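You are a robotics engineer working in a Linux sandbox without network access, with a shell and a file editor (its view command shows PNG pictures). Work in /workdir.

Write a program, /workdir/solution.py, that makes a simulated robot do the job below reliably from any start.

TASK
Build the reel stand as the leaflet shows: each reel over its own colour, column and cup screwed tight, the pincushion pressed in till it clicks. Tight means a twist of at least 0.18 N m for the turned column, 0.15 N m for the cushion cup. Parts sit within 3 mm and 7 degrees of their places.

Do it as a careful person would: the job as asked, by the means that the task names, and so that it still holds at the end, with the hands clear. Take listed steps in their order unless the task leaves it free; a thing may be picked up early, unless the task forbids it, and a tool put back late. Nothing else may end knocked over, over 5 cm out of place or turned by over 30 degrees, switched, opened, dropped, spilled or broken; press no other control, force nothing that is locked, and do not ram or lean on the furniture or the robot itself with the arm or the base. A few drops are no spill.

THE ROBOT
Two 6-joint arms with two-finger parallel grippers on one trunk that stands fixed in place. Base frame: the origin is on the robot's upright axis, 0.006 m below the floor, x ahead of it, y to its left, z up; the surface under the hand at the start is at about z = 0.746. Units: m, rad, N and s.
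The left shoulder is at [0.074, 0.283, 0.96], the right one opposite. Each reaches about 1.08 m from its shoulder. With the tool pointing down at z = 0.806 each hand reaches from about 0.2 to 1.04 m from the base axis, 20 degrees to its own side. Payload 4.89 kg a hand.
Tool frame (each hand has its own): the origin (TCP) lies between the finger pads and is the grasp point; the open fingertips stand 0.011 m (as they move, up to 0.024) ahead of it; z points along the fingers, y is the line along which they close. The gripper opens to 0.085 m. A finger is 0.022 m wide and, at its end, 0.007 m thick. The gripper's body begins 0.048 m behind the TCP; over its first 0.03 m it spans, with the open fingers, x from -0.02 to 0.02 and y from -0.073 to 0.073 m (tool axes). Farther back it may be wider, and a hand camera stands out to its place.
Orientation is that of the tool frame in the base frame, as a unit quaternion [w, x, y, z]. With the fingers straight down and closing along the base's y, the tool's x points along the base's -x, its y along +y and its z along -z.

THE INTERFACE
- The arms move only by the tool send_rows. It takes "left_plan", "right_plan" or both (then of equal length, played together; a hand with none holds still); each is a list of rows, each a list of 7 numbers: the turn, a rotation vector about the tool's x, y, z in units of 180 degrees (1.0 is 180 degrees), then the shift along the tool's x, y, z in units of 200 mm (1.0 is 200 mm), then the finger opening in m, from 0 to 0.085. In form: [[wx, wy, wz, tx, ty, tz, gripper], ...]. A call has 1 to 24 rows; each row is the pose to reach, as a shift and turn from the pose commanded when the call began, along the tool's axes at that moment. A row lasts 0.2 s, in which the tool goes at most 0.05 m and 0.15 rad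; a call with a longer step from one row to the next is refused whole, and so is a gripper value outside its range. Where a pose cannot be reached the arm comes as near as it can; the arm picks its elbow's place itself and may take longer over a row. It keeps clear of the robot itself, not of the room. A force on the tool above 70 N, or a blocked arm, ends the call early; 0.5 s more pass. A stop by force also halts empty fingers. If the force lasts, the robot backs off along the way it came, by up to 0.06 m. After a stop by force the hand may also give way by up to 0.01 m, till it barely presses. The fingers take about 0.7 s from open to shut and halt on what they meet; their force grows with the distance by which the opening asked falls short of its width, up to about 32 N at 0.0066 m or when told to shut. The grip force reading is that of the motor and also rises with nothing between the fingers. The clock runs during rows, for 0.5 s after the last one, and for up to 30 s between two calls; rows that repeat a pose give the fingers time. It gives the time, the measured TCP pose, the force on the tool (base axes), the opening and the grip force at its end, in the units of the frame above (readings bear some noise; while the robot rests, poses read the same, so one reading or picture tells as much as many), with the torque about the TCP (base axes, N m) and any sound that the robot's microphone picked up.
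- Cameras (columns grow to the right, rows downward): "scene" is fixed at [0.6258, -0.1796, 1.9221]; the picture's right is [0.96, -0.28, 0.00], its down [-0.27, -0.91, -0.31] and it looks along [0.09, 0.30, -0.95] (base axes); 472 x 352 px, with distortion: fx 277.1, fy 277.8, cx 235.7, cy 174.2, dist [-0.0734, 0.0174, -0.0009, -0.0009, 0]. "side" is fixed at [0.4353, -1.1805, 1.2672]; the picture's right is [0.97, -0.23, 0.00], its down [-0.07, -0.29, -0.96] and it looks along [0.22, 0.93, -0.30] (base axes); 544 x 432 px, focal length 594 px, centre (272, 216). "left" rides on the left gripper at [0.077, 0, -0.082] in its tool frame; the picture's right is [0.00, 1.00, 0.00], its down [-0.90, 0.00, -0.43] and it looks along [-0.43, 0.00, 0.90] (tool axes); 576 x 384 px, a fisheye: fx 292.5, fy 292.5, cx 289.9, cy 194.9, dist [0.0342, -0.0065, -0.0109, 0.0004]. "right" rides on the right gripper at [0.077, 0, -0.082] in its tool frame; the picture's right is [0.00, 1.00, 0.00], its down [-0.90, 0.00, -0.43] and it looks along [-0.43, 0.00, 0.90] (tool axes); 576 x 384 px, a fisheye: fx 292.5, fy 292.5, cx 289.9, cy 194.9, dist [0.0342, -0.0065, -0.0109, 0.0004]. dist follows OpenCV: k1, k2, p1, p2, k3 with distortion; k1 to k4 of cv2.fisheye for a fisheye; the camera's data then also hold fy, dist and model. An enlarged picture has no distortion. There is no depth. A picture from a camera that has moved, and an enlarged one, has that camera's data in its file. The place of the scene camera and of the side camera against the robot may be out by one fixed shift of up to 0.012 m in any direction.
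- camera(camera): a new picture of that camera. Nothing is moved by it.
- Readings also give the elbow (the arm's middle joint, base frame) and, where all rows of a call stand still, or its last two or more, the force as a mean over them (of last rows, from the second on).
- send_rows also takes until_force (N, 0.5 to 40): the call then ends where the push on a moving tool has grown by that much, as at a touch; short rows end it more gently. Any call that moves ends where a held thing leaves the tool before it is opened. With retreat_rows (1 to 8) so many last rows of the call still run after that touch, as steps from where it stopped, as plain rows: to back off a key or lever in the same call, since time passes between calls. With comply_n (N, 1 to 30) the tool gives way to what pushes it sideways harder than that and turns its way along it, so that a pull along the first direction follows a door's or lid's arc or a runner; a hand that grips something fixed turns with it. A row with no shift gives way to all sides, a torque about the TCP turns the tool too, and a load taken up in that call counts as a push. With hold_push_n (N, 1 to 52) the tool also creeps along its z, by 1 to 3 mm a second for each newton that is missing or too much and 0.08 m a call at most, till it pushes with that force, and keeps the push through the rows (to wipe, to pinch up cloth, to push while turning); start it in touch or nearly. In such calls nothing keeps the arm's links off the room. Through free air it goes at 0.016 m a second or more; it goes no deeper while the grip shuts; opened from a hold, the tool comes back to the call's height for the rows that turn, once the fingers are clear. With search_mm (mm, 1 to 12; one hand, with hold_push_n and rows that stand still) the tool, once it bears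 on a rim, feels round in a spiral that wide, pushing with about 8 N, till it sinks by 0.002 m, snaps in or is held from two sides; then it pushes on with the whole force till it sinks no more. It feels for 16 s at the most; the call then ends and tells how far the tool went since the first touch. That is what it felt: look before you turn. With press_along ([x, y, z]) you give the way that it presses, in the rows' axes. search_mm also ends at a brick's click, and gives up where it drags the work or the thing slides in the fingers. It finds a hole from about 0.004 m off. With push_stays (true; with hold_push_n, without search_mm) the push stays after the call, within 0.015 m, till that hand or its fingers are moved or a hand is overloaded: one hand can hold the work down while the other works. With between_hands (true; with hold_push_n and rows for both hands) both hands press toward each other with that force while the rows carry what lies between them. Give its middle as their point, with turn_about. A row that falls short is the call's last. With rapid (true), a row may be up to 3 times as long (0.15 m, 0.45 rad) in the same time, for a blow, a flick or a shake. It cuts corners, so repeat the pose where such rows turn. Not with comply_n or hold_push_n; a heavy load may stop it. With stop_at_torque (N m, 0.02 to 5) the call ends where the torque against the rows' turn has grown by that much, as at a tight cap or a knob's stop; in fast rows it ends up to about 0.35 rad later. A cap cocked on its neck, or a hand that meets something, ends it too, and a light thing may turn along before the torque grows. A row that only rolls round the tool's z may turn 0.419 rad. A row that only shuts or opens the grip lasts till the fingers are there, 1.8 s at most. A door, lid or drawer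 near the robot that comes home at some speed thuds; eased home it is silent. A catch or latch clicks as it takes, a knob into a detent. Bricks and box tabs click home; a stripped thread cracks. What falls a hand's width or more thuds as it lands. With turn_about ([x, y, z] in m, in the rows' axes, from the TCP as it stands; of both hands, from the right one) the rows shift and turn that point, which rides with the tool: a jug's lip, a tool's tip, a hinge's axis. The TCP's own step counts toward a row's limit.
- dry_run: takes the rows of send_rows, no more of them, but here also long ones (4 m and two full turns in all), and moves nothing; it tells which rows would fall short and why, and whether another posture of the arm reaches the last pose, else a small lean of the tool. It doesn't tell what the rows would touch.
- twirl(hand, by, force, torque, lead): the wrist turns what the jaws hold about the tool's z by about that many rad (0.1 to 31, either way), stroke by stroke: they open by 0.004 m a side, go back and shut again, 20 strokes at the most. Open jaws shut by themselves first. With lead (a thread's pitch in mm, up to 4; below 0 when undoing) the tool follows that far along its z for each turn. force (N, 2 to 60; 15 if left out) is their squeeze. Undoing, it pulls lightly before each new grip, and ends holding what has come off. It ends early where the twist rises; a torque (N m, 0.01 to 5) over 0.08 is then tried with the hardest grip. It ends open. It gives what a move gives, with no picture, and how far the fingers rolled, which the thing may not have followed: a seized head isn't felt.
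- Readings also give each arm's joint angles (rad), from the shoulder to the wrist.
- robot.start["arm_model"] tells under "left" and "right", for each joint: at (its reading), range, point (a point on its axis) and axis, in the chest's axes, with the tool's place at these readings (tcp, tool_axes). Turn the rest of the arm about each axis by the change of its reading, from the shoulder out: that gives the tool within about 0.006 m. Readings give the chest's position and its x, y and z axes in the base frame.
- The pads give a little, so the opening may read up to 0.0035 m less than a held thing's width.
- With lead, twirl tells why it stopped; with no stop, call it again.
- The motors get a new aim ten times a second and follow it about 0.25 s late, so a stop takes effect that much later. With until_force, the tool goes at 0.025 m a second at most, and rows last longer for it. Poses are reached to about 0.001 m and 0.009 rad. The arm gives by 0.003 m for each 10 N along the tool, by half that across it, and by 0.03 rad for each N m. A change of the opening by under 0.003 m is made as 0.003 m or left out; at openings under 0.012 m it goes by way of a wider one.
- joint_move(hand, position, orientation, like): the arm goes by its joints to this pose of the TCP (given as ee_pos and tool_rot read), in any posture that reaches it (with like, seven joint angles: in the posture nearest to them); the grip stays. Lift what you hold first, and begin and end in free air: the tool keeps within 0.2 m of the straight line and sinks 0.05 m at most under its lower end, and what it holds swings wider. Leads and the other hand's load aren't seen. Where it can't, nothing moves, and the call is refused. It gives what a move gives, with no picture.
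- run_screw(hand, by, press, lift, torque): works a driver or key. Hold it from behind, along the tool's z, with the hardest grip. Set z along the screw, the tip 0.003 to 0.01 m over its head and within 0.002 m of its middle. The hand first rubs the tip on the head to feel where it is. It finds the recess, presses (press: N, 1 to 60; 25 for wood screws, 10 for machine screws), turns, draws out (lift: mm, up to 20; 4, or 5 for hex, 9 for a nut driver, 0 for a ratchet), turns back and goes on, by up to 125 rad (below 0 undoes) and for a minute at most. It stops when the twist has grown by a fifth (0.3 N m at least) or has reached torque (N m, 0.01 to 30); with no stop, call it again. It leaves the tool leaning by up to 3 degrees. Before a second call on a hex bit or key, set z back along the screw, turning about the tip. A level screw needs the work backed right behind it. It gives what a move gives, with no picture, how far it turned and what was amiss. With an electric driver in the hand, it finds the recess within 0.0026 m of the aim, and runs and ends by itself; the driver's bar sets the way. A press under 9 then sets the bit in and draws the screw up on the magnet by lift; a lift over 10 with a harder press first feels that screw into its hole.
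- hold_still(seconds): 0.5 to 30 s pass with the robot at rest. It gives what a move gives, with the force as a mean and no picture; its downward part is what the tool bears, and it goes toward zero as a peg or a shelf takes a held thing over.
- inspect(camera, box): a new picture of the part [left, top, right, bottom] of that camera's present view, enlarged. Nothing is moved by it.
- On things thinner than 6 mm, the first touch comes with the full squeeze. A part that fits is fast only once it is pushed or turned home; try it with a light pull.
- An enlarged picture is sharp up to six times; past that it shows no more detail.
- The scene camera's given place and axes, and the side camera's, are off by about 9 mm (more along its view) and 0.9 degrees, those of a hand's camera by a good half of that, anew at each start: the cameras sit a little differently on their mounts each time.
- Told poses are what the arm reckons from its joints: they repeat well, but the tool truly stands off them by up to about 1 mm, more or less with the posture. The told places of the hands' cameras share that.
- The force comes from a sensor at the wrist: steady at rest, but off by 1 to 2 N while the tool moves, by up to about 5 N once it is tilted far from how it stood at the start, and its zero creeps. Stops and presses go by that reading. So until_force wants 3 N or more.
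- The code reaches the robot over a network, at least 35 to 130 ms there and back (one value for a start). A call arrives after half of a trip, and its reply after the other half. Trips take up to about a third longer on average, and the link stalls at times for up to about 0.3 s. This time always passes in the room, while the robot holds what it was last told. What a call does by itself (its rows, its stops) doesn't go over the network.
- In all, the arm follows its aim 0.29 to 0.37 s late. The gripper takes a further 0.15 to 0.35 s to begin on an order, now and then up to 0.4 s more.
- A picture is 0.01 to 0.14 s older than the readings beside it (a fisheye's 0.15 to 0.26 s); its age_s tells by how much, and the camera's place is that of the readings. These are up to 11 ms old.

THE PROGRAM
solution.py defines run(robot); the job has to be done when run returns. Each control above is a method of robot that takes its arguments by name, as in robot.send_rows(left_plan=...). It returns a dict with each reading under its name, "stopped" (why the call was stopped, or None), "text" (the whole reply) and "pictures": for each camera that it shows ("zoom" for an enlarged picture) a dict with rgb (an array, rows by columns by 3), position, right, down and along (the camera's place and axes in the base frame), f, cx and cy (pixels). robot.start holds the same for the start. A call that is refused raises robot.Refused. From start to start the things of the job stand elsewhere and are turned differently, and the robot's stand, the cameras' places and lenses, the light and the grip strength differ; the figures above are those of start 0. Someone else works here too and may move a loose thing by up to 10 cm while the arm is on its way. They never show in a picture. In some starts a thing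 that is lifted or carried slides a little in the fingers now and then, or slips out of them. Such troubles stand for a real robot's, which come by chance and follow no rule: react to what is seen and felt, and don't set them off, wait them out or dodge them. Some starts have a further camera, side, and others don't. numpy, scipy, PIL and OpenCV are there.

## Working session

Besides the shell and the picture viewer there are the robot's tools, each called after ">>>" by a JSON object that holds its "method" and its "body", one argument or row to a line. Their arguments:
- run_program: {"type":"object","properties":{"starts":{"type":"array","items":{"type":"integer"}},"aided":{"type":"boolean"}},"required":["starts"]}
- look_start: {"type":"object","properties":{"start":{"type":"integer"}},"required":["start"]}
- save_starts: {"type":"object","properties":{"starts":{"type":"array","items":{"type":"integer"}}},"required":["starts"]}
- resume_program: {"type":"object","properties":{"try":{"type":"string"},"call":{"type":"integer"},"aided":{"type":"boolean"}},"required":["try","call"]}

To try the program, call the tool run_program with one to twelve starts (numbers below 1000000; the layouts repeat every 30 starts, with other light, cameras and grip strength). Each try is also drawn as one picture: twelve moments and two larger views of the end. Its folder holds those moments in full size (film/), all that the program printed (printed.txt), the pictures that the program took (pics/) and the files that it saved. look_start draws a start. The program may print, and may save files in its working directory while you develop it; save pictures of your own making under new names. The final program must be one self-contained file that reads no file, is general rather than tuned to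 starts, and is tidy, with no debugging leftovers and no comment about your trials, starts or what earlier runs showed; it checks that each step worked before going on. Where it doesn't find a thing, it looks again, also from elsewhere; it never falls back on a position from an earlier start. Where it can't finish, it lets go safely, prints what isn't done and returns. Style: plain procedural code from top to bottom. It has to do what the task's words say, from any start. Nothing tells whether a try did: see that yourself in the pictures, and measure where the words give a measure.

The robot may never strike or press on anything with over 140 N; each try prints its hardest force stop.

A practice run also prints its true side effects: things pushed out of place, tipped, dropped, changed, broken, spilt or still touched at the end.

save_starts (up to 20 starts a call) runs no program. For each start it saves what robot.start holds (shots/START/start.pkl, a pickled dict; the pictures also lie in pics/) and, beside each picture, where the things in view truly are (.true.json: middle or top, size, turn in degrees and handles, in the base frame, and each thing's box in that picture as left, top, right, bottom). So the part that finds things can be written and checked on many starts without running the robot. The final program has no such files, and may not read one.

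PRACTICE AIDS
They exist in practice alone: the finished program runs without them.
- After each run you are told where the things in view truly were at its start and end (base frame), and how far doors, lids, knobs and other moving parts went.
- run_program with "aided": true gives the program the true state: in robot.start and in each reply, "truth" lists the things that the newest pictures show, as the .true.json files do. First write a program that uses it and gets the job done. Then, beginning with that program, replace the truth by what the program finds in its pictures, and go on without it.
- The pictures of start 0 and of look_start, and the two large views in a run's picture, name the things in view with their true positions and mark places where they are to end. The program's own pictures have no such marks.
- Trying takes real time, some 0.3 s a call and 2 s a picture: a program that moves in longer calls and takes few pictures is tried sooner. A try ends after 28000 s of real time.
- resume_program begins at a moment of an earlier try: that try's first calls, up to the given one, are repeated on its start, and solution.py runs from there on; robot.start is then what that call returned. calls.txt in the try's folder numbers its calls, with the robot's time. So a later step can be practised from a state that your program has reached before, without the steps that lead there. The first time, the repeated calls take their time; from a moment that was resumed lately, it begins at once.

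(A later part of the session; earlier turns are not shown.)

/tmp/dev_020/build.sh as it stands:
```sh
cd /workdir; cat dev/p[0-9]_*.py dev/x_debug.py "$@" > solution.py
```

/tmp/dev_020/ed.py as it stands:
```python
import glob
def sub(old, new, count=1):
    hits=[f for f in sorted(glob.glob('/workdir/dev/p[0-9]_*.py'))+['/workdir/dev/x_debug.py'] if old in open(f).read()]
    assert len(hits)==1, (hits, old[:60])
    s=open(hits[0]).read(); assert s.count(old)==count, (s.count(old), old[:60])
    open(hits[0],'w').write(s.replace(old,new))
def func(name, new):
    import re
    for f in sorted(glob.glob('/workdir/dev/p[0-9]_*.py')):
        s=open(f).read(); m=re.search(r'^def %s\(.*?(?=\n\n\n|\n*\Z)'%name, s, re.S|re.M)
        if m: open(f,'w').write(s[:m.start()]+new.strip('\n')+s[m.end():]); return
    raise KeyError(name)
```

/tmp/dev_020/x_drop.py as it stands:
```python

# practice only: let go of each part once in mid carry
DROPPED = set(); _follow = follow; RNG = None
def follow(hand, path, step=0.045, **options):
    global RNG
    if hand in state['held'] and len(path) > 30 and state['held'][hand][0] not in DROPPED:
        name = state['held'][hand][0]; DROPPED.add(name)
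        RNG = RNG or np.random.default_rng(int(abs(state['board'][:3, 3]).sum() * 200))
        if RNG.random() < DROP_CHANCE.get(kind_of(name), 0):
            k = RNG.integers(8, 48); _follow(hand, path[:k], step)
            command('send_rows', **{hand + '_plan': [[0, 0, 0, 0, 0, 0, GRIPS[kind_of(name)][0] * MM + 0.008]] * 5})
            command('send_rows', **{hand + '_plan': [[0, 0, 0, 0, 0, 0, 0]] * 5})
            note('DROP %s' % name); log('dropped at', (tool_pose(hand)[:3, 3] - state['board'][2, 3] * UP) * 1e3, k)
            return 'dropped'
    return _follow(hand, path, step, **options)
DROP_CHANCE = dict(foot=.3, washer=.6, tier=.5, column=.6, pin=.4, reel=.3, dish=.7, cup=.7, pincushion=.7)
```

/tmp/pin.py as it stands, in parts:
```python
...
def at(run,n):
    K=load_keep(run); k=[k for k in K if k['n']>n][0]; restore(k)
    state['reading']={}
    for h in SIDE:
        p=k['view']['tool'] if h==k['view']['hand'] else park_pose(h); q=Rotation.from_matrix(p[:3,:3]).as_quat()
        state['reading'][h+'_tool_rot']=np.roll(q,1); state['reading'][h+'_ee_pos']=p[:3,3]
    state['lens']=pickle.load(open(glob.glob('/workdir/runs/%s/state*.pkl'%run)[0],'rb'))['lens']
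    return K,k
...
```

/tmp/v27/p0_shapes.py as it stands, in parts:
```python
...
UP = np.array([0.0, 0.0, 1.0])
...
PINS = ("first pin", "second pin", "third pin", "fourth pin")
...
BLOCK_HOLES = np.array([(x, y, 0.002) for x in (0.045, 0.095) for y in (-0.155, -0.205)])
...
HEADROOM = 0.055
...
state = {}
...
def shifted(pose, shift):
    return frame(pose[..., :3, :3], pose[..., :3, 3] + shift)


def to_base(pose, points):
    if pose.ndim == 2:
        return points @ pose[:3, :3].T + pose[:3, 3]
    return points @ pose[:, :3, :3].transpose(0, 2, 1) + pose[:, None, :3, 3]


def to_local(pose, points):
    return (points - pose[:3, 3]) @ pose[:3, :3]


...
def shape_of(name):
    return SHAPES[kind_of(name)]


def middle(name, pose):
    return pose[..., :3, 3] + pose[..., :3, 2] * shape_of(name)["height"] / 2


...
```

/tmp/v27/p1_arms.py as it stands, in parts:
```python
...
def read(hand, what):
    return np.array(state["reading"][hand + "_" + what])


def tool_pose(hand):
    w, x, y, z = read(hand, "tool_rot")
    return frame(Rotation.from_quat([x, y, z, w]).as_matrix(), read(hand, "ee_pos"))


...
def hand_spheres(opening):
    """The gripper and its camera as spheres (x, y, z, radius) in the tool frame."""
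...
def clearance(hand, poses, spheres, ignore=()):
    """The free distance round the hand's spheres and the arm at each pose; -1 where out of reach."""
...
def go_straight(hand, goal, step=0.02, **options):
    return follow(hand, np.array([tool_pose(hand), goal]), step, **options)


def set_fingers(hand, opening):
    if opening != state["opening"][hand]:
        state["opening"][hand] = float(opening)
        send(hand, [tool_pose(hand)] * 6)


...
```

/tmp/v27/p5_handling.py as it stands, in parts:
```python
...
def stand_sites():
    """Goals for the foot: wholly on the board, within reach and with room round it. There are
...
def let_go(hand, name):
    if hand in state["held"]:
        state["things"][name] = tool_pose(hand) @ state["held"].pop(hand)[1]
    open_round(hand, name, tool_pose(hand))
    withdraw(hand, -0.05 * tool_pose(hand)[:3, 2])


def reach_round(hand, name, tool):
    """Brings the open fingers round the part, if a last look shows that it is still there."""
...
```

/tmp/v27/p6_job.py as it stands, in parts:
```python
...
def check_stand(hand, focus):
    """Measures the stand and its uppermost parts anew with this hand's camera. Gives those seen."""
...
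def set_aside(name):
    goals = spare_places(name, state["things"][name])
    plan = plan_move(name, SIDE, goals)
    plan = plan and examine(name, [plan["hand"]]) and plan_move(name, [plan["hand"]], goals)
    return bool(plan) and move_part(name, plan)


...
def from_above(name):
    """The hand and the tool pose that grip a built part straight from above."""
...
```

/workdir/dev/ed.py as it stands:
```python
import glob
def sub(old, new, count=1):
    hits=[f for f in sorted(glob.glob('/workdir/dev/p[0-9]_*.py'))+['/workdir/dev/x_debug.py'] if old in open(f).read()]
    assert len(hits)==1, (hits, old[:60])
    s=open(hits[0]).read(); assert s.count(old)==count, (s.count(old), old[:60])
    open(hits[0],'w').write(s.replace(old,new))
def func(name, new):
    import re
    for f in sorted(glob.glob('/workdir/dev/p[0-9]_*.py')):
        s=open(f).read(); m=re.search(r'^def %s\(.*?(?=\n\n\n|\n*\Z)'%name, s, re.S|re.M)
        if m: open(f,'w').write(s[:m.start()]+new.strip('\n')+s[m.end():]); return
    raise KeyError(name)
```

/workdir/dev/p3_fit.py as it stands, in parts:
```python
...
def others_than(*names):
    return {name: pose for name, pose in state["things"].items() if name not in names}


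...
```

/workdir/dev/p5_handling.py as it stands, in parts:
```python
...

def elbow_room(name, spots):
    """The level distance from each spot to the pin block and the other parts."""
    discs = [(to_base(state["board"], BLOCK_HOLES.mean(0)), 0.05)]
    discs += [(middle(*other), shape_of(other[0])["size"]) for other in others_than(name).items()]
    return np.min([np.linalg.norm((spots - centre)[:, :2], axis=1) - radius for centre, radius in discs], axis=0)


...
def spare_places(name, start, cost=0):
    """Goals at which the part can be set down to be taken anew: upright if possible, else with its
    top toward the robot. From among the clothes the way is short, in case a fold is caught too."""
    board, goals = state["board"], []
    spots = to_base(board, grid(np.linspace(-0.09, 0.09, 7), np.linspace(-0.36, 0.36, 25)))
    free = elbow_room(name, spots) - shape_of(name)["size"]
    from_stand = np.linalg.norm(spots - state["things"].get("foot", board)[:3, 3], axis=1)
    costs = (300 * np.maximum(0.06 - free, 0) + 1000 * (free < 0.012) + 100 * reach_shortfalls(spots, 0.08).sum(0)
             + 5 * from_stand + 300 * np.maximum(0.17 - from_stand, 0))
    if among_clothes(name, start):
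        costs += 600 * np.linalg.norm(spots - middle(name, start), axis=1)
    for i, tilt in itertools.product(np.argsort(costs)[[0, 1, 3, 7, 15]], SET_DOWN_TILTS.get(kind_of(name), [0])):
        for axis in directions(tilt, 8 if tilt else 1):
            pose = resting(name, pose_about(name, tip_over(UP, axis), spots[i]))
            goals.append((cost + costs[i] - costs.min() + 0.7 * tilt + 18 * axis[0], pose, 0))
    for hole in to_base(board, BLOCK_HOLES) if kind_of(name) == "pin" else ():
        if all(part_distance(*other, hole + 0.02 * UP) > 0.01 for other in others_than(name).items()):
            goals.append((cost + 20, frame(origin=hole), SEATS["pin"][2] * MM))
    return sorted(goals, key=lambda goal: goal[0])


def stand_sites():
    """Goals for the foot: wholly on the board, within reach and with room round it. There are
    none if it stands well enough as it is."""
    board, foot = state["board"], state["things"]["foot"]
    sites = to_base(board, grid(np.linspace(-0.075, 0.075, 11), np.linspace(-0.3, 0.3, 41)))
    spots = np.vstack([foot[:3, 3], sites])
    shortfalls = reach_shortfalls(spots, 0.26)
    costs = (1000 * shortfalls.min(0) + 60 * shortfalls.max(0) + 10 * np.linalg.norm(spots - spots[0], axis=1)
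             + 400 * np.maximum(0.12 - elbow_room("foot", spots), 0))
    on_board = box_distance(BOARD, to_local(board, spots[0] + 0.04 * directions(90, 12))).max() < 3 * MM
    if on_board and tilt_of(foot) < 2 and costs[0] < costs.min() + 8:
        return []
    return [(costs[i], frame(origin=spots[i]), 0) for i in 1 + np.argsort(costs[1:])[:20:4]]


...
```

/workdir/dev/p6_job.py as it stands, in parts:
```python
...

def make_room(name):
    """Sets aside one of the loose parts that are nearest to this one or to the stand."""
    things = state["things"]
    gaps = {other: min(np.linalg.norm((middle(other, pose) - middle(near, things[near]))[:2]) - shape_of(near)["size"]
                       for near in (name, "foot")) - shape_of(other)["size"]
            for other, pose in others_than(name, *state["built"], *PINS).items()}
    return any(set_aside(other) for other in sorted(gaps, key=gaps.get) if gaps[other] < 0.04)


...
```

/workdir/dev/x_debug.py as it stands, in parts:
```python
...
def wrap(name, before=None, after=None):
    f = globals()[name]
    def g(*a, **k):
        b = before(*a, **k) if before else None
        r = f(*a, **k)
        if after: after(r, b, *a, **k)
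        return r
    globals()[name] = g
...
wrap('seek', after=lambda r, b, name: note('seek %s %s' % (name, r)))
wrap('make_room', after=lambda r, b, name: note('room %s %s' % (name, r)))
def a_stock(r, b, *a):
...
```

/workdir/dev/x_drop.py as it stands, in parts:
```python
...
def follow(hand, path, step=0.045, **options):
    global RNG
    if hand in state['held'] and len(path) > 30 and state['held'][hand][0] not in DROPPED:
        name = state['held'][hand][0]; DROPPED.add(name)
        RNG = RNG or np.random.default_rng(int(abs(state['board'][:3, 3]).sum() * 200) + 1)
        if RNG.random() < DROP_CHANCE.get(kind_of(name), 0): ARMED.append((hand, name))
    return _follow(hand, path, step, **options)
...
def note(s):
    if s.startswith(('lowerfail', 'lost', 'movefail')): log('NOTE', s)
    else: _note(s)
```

```bash
cd /workdir && cat > /tmp/e2.py <<'EOF'
exec(open('/workdir/dev/ed.py').read())
func('elbow_room','''
def elbow_room(spots, *ignore):
    """The level distance from each spot to the pin block and the parts."""
    discs = [(to_base(state["board"], BLOCK_HOLES.mean(0)), 0.05)]
    discs += [(middle(*other), shape_of(other[0])["size"]) for other in others_than(*ignore).items()]
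    return np.min([np.linalg.norm((spots - centre)[:, :2], axis=1) - radius for centre, radius in discs], axis=0)
''')
sub('elbow_room(name, spots) -','elbow_room(spots, name) -')
sub('elbow_room("foot", spots), 0))','elbow_room(spots, "foot", *state["built"]), 0))')
func('make_room','''
def shift_stand():
    """Carries the stand by its column to a site with more room round it. Tells whether it did."""
    things, lift = state["things"], (HEADROOM + 0.01) * UP
    hand, tool = from_above("column")
    ends = [shifted(tool, (site - things["foot"])[:3, 3] + lift) for _, site, _ in stand_sites()]
    ends = [end for end in ends if clearance(hand, end[None], hand_spheres(0.04), state["built"]) > 0.01]
    if not ends or not reach_round(hand, "column", tool):
        return False
    set_fingers(hand, 0)
    follow(hand, np.array([tool_pose(hand), shifted(tool, lift), ends[0]]), 0.015)
    go_straight(hand, shifted(tool_pose(hand), -1.2 * lift), 0.004, until_force=10)
    shift = (tool_pose(hand) - tool)[:3, 3] * [1, 1, 0]
    things.update({name: shifted(things[name], shift) for name in state["built"]})
    let_go(hand, "column")
    check_stand(hand, "column")
    return True


def make_room(name):
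    """Takes the stand away from a part that lies under the tier's rim, or else sets aside one of
    the loose parts that are nearest to this part or to the stand."""
    things, built = state["things"], state["built"]
    if "column" in built and "dish" not in built:
        x, y, z = to_local(things["tier"], middle(name, things[name]))
        if np.hypot(x, y) < 0.11 and z < 0 and shift_stand():
            return True
    gaps = {other: min(np.linalg.norm((middle(other, pose) - middle(near, things[near]))[:2]) - shape_of(near)["size"]
                       for near in (name, "foot")) - shape_of(other)["size"]
            for other, pose in others_than(name, *built, *PINS).items()}
    return any(set_aside(other) for other in sorted(gaps, key=gaps.get) if gaps[other] < 0.04)
''')
sub("wrap('make_room',","wrap('shift_stand', after=lambda r, b: note('shift %s' % r))\nwrap('make_room',")
EOF
python3 /tmp/e2.py && cat > /tmp/t1.py <<'EOF'
exec(open('/tmp/pin.py').read().split("if __name__")[0])
K,k=at('026_start236',316); print(state['built']); T=state['things']
print(to_local(state['board'],T['foot'][:3,3]),[(c,to_local(state['board'],s[:3,3])) for c,s,_ in stand_sites()], from_above('column'))
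print({n:to_local(state['board'],p[:3,3]) for n,p in T.items() if n not in state['built']})
EOF
python3 /tmp/t1.py; bash dev/build.sh dev/x_drop.py
```

```text
['foot', 'washer', 'tier', 'column', 'first pin', 'second pin', 'third pin']
[-0.04 -0.03  0.  ] [(np.float64(3.803715824130236), array([0.03, 0.02, 0.  ])), (np.float64(5.414947344012557), array([ 0.06,  0.03, -0.  ])), (np.float64(5.751147934935068), array([-0.  ,  0.02,  0.  ])), (np.float64(6.578362352932131), array([ 0.07,  0.02, -0.  ])), (np.float64(6.898300810653041), array([ 0.03,  0.03, -0.  ]))] ('right', array([[-0.97, -0.26,  0.  ,  0.7 ],
       [-0.26,  0.97,  0.  , -0.12],
       [ 0.  ,  0.  , -1.  ,  0.87],
       [ 0.  ,  0.  ,  0.  ,  1.  ]]))
{'dish': array([-0.1 ,  0.25, -0.  ]), 'cup': array([-0.13,  0.43, -0.  ]), 'pincushion': array([-0.13, -0.3 , -0.  ]), 'blue reel': array([ 0.07, -0.47,  0.  ]), 'green reel': array([-0.01, -0.28, -0.  ]), 'red reel': array([-0.08, -0.41, -0.  ]), 'fourth pin': array([-0.02, -0.12,  0.01]), 'yellow reel': array([-0.03,  0.15, -0.  ])}
```

>>> {"method": "run_program", "body": {
  "starts": [236,241,243,237],
  "aided": true
}}

```text
start 236: the program ran to its end; ended at 1334 s after 544 calls; force stops 0; side effects: none; picture: runs/027_start236/film.png
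truly, at the start (base frame, m): iron foot middle [0.704, -0.121, 0.792], turned 151.0 degrees; brass washer middle [0.647, 0.078, 0.759], turned -73.0 degrees; reel tier middle [0.873, 0.215, 0.771], turned 164.0 degrees; button dish middle [0.71, 0.17, 0.763], turned 102.0 degrees; reel pin middle [0.756, -0.259, 0.786], turned -103.0 degrees; cotton reel middle [0.581, -0.469, 0.774], turned -141.0 degrees; reel pin middle [0.805, -0.271, 0.786], turned -103.0 degrees; cotton reel middle [0.707, -0.252, 0.774], turned 166.0 degrees; reel pin middle [0.744, -0.308, 0.786], turned -103.0 degrees; cotton reel middle [0.677, -0.369, 0.774], turned 120.0 degrees; reel pin middle [0.793, -0.32, 0.786], turned -103.0 degrees; cotton reel middle [0.71, -0.555, 0.762], turned -17.0 degrees; turned column middle [0.869, 0.093, 0.77], turned 30.0 degrees; cushion cup middle [0.711, 0.372, 0.764], turned 30.0 degrees; velvet pincushion middle [0.556, -0.36, 0.775], turned -136.0 degrees; yellow long-sleeved top middle [0.961, -0.33, 0.776], its own corners (two of the hem, then the upper outer ends) [[0.91, -0.4, 0.749], [0.901, -0.253, 0.751], [0.978, -0.236, 0.757], [0.982, -0.332, 0.75]], the middle of its top edge [1.006, -0.313, 0.771], 17% lying open
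truly, at the end (base frame, m): iron foot middle [0.696, -0.055, 0.792], turned 151.0 degrees; brass washer middle [0.697, -0.055, 0.783], turned -41.0 degrees; reel tier middle [0.697, -0.055, 0.802], turned 119.0 degrees; button dish middle [0.697, -0.055, 0.888], turned 83.0 degrees; reel pin middle [0.746, -0.069, 0.817], turned -102.0 degrees; cotton reel middle [0.746, -0.069, 0.82], turned -112.0 degrees; reel pin middle [0.646, -0.041, 0.817], turned -104.0 degrees; cotton reel middle [0.709, -0.005, 0.82], turned -133.0 degrees; reel pin middle [0.71, -0.005, 0.817], turned -46.0 degrees; cotton reel middle [0.646, -0.042, 0.82], turned 135.0 degrees; reel pin middle [0.682, -0.105, 0.817], turned 110.0 degrees; cotton reel middle [0.682, -0.105, 0.82], turned 97.0 degrees; turned column middle [0.696, -0.055, 0.856], turned 67.0 degrees; cushion cup middle [0.696, -0.055, 0.905], turned -111.0 degrees; velvet pincushion middle [0.696, -0.055, 0.931], turned -106.0 degrees
The reel stand is built.
DROP column@124; DROP fourth pin@274; shift True@303; room fourth pin True@303; thud@457; DROP cup@458; STOP:the held thing left the tool@538

start 241: the program ran to its end; ended at 1520 s after 660 calls; force stops 0; side effects: reels cushion on the floor; picture: runs/027_start241/film.png
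truly, at the start (base frame, m): iron foot middle [0.752, -0.014, 0.785], turned -96.0 degrees; brass washer middle [0.796, 0.165, 0.754], turned 133.0 degrees; reel tier middle [0.725, 0.455, 0.761], turned 90.0 degrees; button dish middle [0.6, 0.26, 0.746], turned 100.0 degrees; reel pin middle [0.813, -0.149, 0.778], turned -91.0 degrees; cotton reel middle [0.878, -0.246, 0.766], turned -126.0 degrees; reel pin middle [0.863, -0.151, 0.778], turned -91.0 degrees; cotton reel middle [0.759, -0.244, 0.766], turned -168.0 degrees; reel pin middle [0.811, -0.199, 0.778], turned -91.0 degrees; cotton reel middle [0.632, -0.217, 0.766], turned -31.0 degrees; reel pin middle [0.861, -0.201, 0.778], turned -91.0 degrees; cotton reel middle [0.649, -0.445, 0.754], turned -10.0 degrees; turned column middle [0.879, -0.084, 0.763], turned -102.0 degrees; cushion cup middle [0.629, 0.34, 0.757], turned 12.0 degrees; velvet pincushion middle [0.599, -0.057, 0.76], turned 99.0 degrees; grey work board middle [0.772, 0.007, 0.75], turned -91.0 degrees
truly, at the end (base frame, m): iron foot middle [0.752, -0.014, 0.785], turned -96.0 degrees; brass washer middle [0.753, -0.014, 0.776], turned 122.0 degrees; reel tier middle [0.753, -0.014, 0.794], turned 60.0 degrees; button dish middle [0.752, -0.014, 0.881], turned 76.0 degrees; reel pin middle [0.803, 0.0, 0.81], turned -77.0 degrees; cotton reel middle [0.766, -0.063, 0.812], turned -137.0 degrees; reel pin middle [0.702, -0.027, 0.81], turned -78.0 degrees; cotton reel middle [0.802, 0.0, 0.812], turned -153.0 degrees; reel pin middle [0.739, 0.037, 0.81], turned -20.0 degrees; cotton reel middle [0.739, 0.037, 0.812], turned 154.0 degrees; reel pin middle [0.766, -0.063, 0.81], turned -134.0 degrees; cotton reel middle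 [0.703, -0.027, 0.812], turned 134.0 degrees; turned column middle [0.752, -0.014, 0.848], turned -157.0 degrees; cushion cup middle [0.752, -0.014, 0.897], turned -82.0 degrees; velvet pincushion middle [0.507, -0.186, 0.022], turned 93.0 degrees
Not done: pincushion
DROP washer@63; DROP tier@111; slid second pin 15 2@218; slid second pin 9 8@221; DROP fourth pin@273; DROP green reel@374; DROP dish@474; thud@520; DROP cup@521; thud@579; DROP pincushion@580; unseen pincushion@595; seek pincushion False@659

start 243: the program ran to its end; ended at 1855 s after 799 calls; force stops 0; side effects: none; picture: runs/027_start243/film.png
truly, at the start (base frame, m): iron foot middle [0.63, -0.119, 0.791], turned 169.0 degrees; brass washer middle [0.666, 0.011, 0.761], turned 86.0 degrees; reel tier middle [0.889, 0.179, 0.771], turned 63.0 degrees; button dish middle [0.899, 0.033, 0.763], turned 87.0 degrees; reel pin middle [0.784, -0.352, 0.786], turned -99.0 degrees; cotton reel middle [0.751, -0.575, 0.774], turned -1.0 degrees; reel pin middle [0.834, -0.36, 0.786], turned -99.0 degrees; cotton reel middle [0.884, -0.268, 0.774], turned 57.0 degrees; reel pin middle [0.776, -0.401, 0.786], turned -99.0 degrees; cotton reel middle [0.665, -0.588, 0.774], turned 102.0 degrees; reel pin middle [0.826, -0.409, 0.786], turned -99.0 degrees; cotton reel middle [0.726, -0.383, 0.774], turned -71.0 degrees; turned column middle [0.899, -0.157, 0.77], turned -173.0 degrees; cushion cup middle [0.637, 0.125, 0.765], turned -23.0 degrees; velvet pincushion middle [0.659, -0.3, 0.775], turned -27.0 degrees
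truly, at the end (base frame, m): iron foot middle [0.696, -0.134, 0.793], turned 170.0 degrees; brass washer middle [0.697, -0.133, 0.783], turned -6.0 degrees; reel tier middle [0.697, -0.134, 0.802], turned -15.0 degrees; button dish middle [0.696, -0.134, 0.888], turned -160.0 degrees; reel pin middle [0.741, -0.108, 0.818], turned -19.0 degrees; cotton reel middle [0.651, -0.159, 0.82], turned 44.0 degrees; reel pin middle [0.652, -0.16, 0.818], turned -86.0 degrees; cotton reel middle [0.723, -0.179, 0.82], turned -96.0 degrees; reel pin middle [0.671, -0.089, 0.818], turned -144.0 degrees; cotton reel middle [0.741, -0.109, 0.82], turned 144.0 degrees; reel pin middle [0.722, -0.179, 0.818], turned -128.0 degrees; cotton reel middle [0.671, -0.089, 0.82], turned -100.0 degrees; turned column middle [0.696, -0.134, 0.856], turned 123.0 degrees; cushion cup middle [0.696, -0.134, 0.905], turned 102.0 degrees; velvet pincushion middle [0.696, -0.134, 0.932], turned -12.0 degrees
The reel stand is built.
DROP washer@83; DROP tier@137; DROP column@190; DROP first pin@268; DROP second pin@348; DROP third pin@403; thud@497; DROP green reel@498; DROP yellow reel@544; thud@640; DROP dish@641; slid dish 1 28@670; DROP cup@692; DROP pincushion@754; STOP:the held thing left the tool@793

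start 237: the program ran to its end; ended at 1561 s after 650 calls; force stops 0; side effects: none; picture: runs/027_start237/film.png
truly, at the start (base frame, m): iron foot middle [0.644, -0.185, 0.778], turned 79.0 degrees; brass washer middle [0.676, -0.316, 0.747], turned 111.0 degrees; reel tier middle [0.857, 0.078, 0.756], turned -100.0 degrees; button dish middle [0.854, 0.225, 0.739], turned -51.0 degrees; reel pin middle [0.779, -0.38, 0.771], turned -100.0 degrees; cotton reel middle [0.821, -0.48, 0.759], turned 135.0 degrees; reel pin middle [0.828, -0.389, 0.771], turned -100.0 degrees; cotton reel middle [0.778, -0.339, 0.759], turned -165.0 degrees; reel pin middle [0.77, -0.429, 0.771], turned -100.0 degrees; cotton reel middle [0.685, -0.526, 0.759], turned 153.0 degrees; reel pin middle [0.819, -0.438, 0.771], turned -100.0 degrees; cotton reel middle [0.699, -0.436, 0.759], turned -176.0 degrees; turned column middle [0.734, 0.013, 0.756], turned -171.0 degrees; cushion cup middle [0.715, 0.244, 0.75], turned -81.0 degrees; velvet pincushion middle [0.6, -0.583, 0.76], turned -17.0 degrees; grey work board middle [0.762, -0.219, 0.743], turned -100.0 degrees
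truly, at the end (base frame, m): iron foot middle [0.699, -0.147, 0.778], turned 79.0 degrees; brass washer middle [0.698, -0.148, 0.769], turned 47.0 degrees; reel tier middle [0.699, -0.147, 0.787], turned -120.0 degrees; button dish middle [0.699, -0.147, 0.874], turned -97.0 degrees; reel pin middle [0.749, -0.134, 0.803], turned -87.0 degrees; cotton reel middle [0.685, -0.098, 0.805], turned -45.0 degrees; reel pin middle [0.649, -0.16, 0.803], turned -88.0 degrees; cotton reel middle [0.649, -0.161, 0.805], turned -75.0 degrees; reel pin middle [0.685, -0.097, 0.803], turned 179.0 degrees; cotton reel middle [0.711, -0.197, 0.805], turned 68.0 degrees; reel pin middle [0.712, -0.197, 0.803], turned -147.0 degrees; cotton reel middle [0.749, -0.133, 0.805], turned -162.0 degrees; turned column middle [0.699, -0.147, 0.841], turned -40.0 degrees; cushion cup middle [0.699, -0.147, 0.89], turned 64.0 degrees; velvet pincushion middle [0.699, -0.147, 0.917], turned 26.0 degrees
The reel stand is built.
DROP washer@91; DROP tier@139; DROP second pin@248; DROP green reel@390; DROP dish@489; DROP cup@536; thud@600; DROP pincushion@601; STOP:the held thing left the tool@644
```

```bash
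cd /workdir && python3 dev/stats.py 027 | grep -i -E "pin|whole" ; cat dev/p[0-9]_*.py > solution.py && python3 -c "
import ast;ast.parse(open('solution.py').read())" && awk 'length>120' solution.py; wc -l solution.py; grep -n -i -E "truth|open\(|pickle|print" solution.py
```

```text
-examine xy        n110 med 0.50 | 296.45 241@595pincushion  1.64 236@473cup  1.22 236@113column  1.06 243@258pin
-examine z         n110 med 0.40 | 929.10 241@595pincushion  1.60 236@113column  1.20 236@135column  1.20 236@90tier
-hold moved        n154 med 0.69 | 15.15 241@218pin  8.91 241@221pin  1.93 237@413reel  1.82 243@542reel
-hold xy           n154 med 0.60 | 1.90 236@480cup  1.80 241@218pin  1.64 236@98tier  1.61 241@164column
-stand moved       n110 med 0.36 | 1.43 236@140column  1.26 236@421dish  1.22 236@509pincushion  1.06 236@58washer
examine pin        n 33 med 0.59 | 0.33 241@285  0.43 241@294  0.44 237@259  0.51 241@238
examine pincushion n  8 med 0.63 | 0.01 241@595  0.53 237@612  0.54 237@620  0.63 237@591
hold               n154 med 0.67 | 0.42 241@218pin  0.48 241@302pin  0.49 236@319pin  0.51 241@353reel
reach              n100 med 0.71 | 0.56 243@290pin  0.57 243@315pin  0.58 237@271pin  0.59 241@298pin
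stand pin          n 24 med 0.53 | 0.46 241@333  0.48 243@306  0.49 236@217  0.50 236@327
stand pincushion   n 11 med 0.67 | 0.63 236@509  0.64 237@649  0.65 237@638  0.66 237@587
stand whole        n110 med 0.63 | 0.53 236@504cup  0.53 237@155tier  0.54 236@81washer  0.55 236@469cup
1613 solution.py
1613:    print("Not done: " + ", ".join(missing) if missing else "The reel stand is built.")
```

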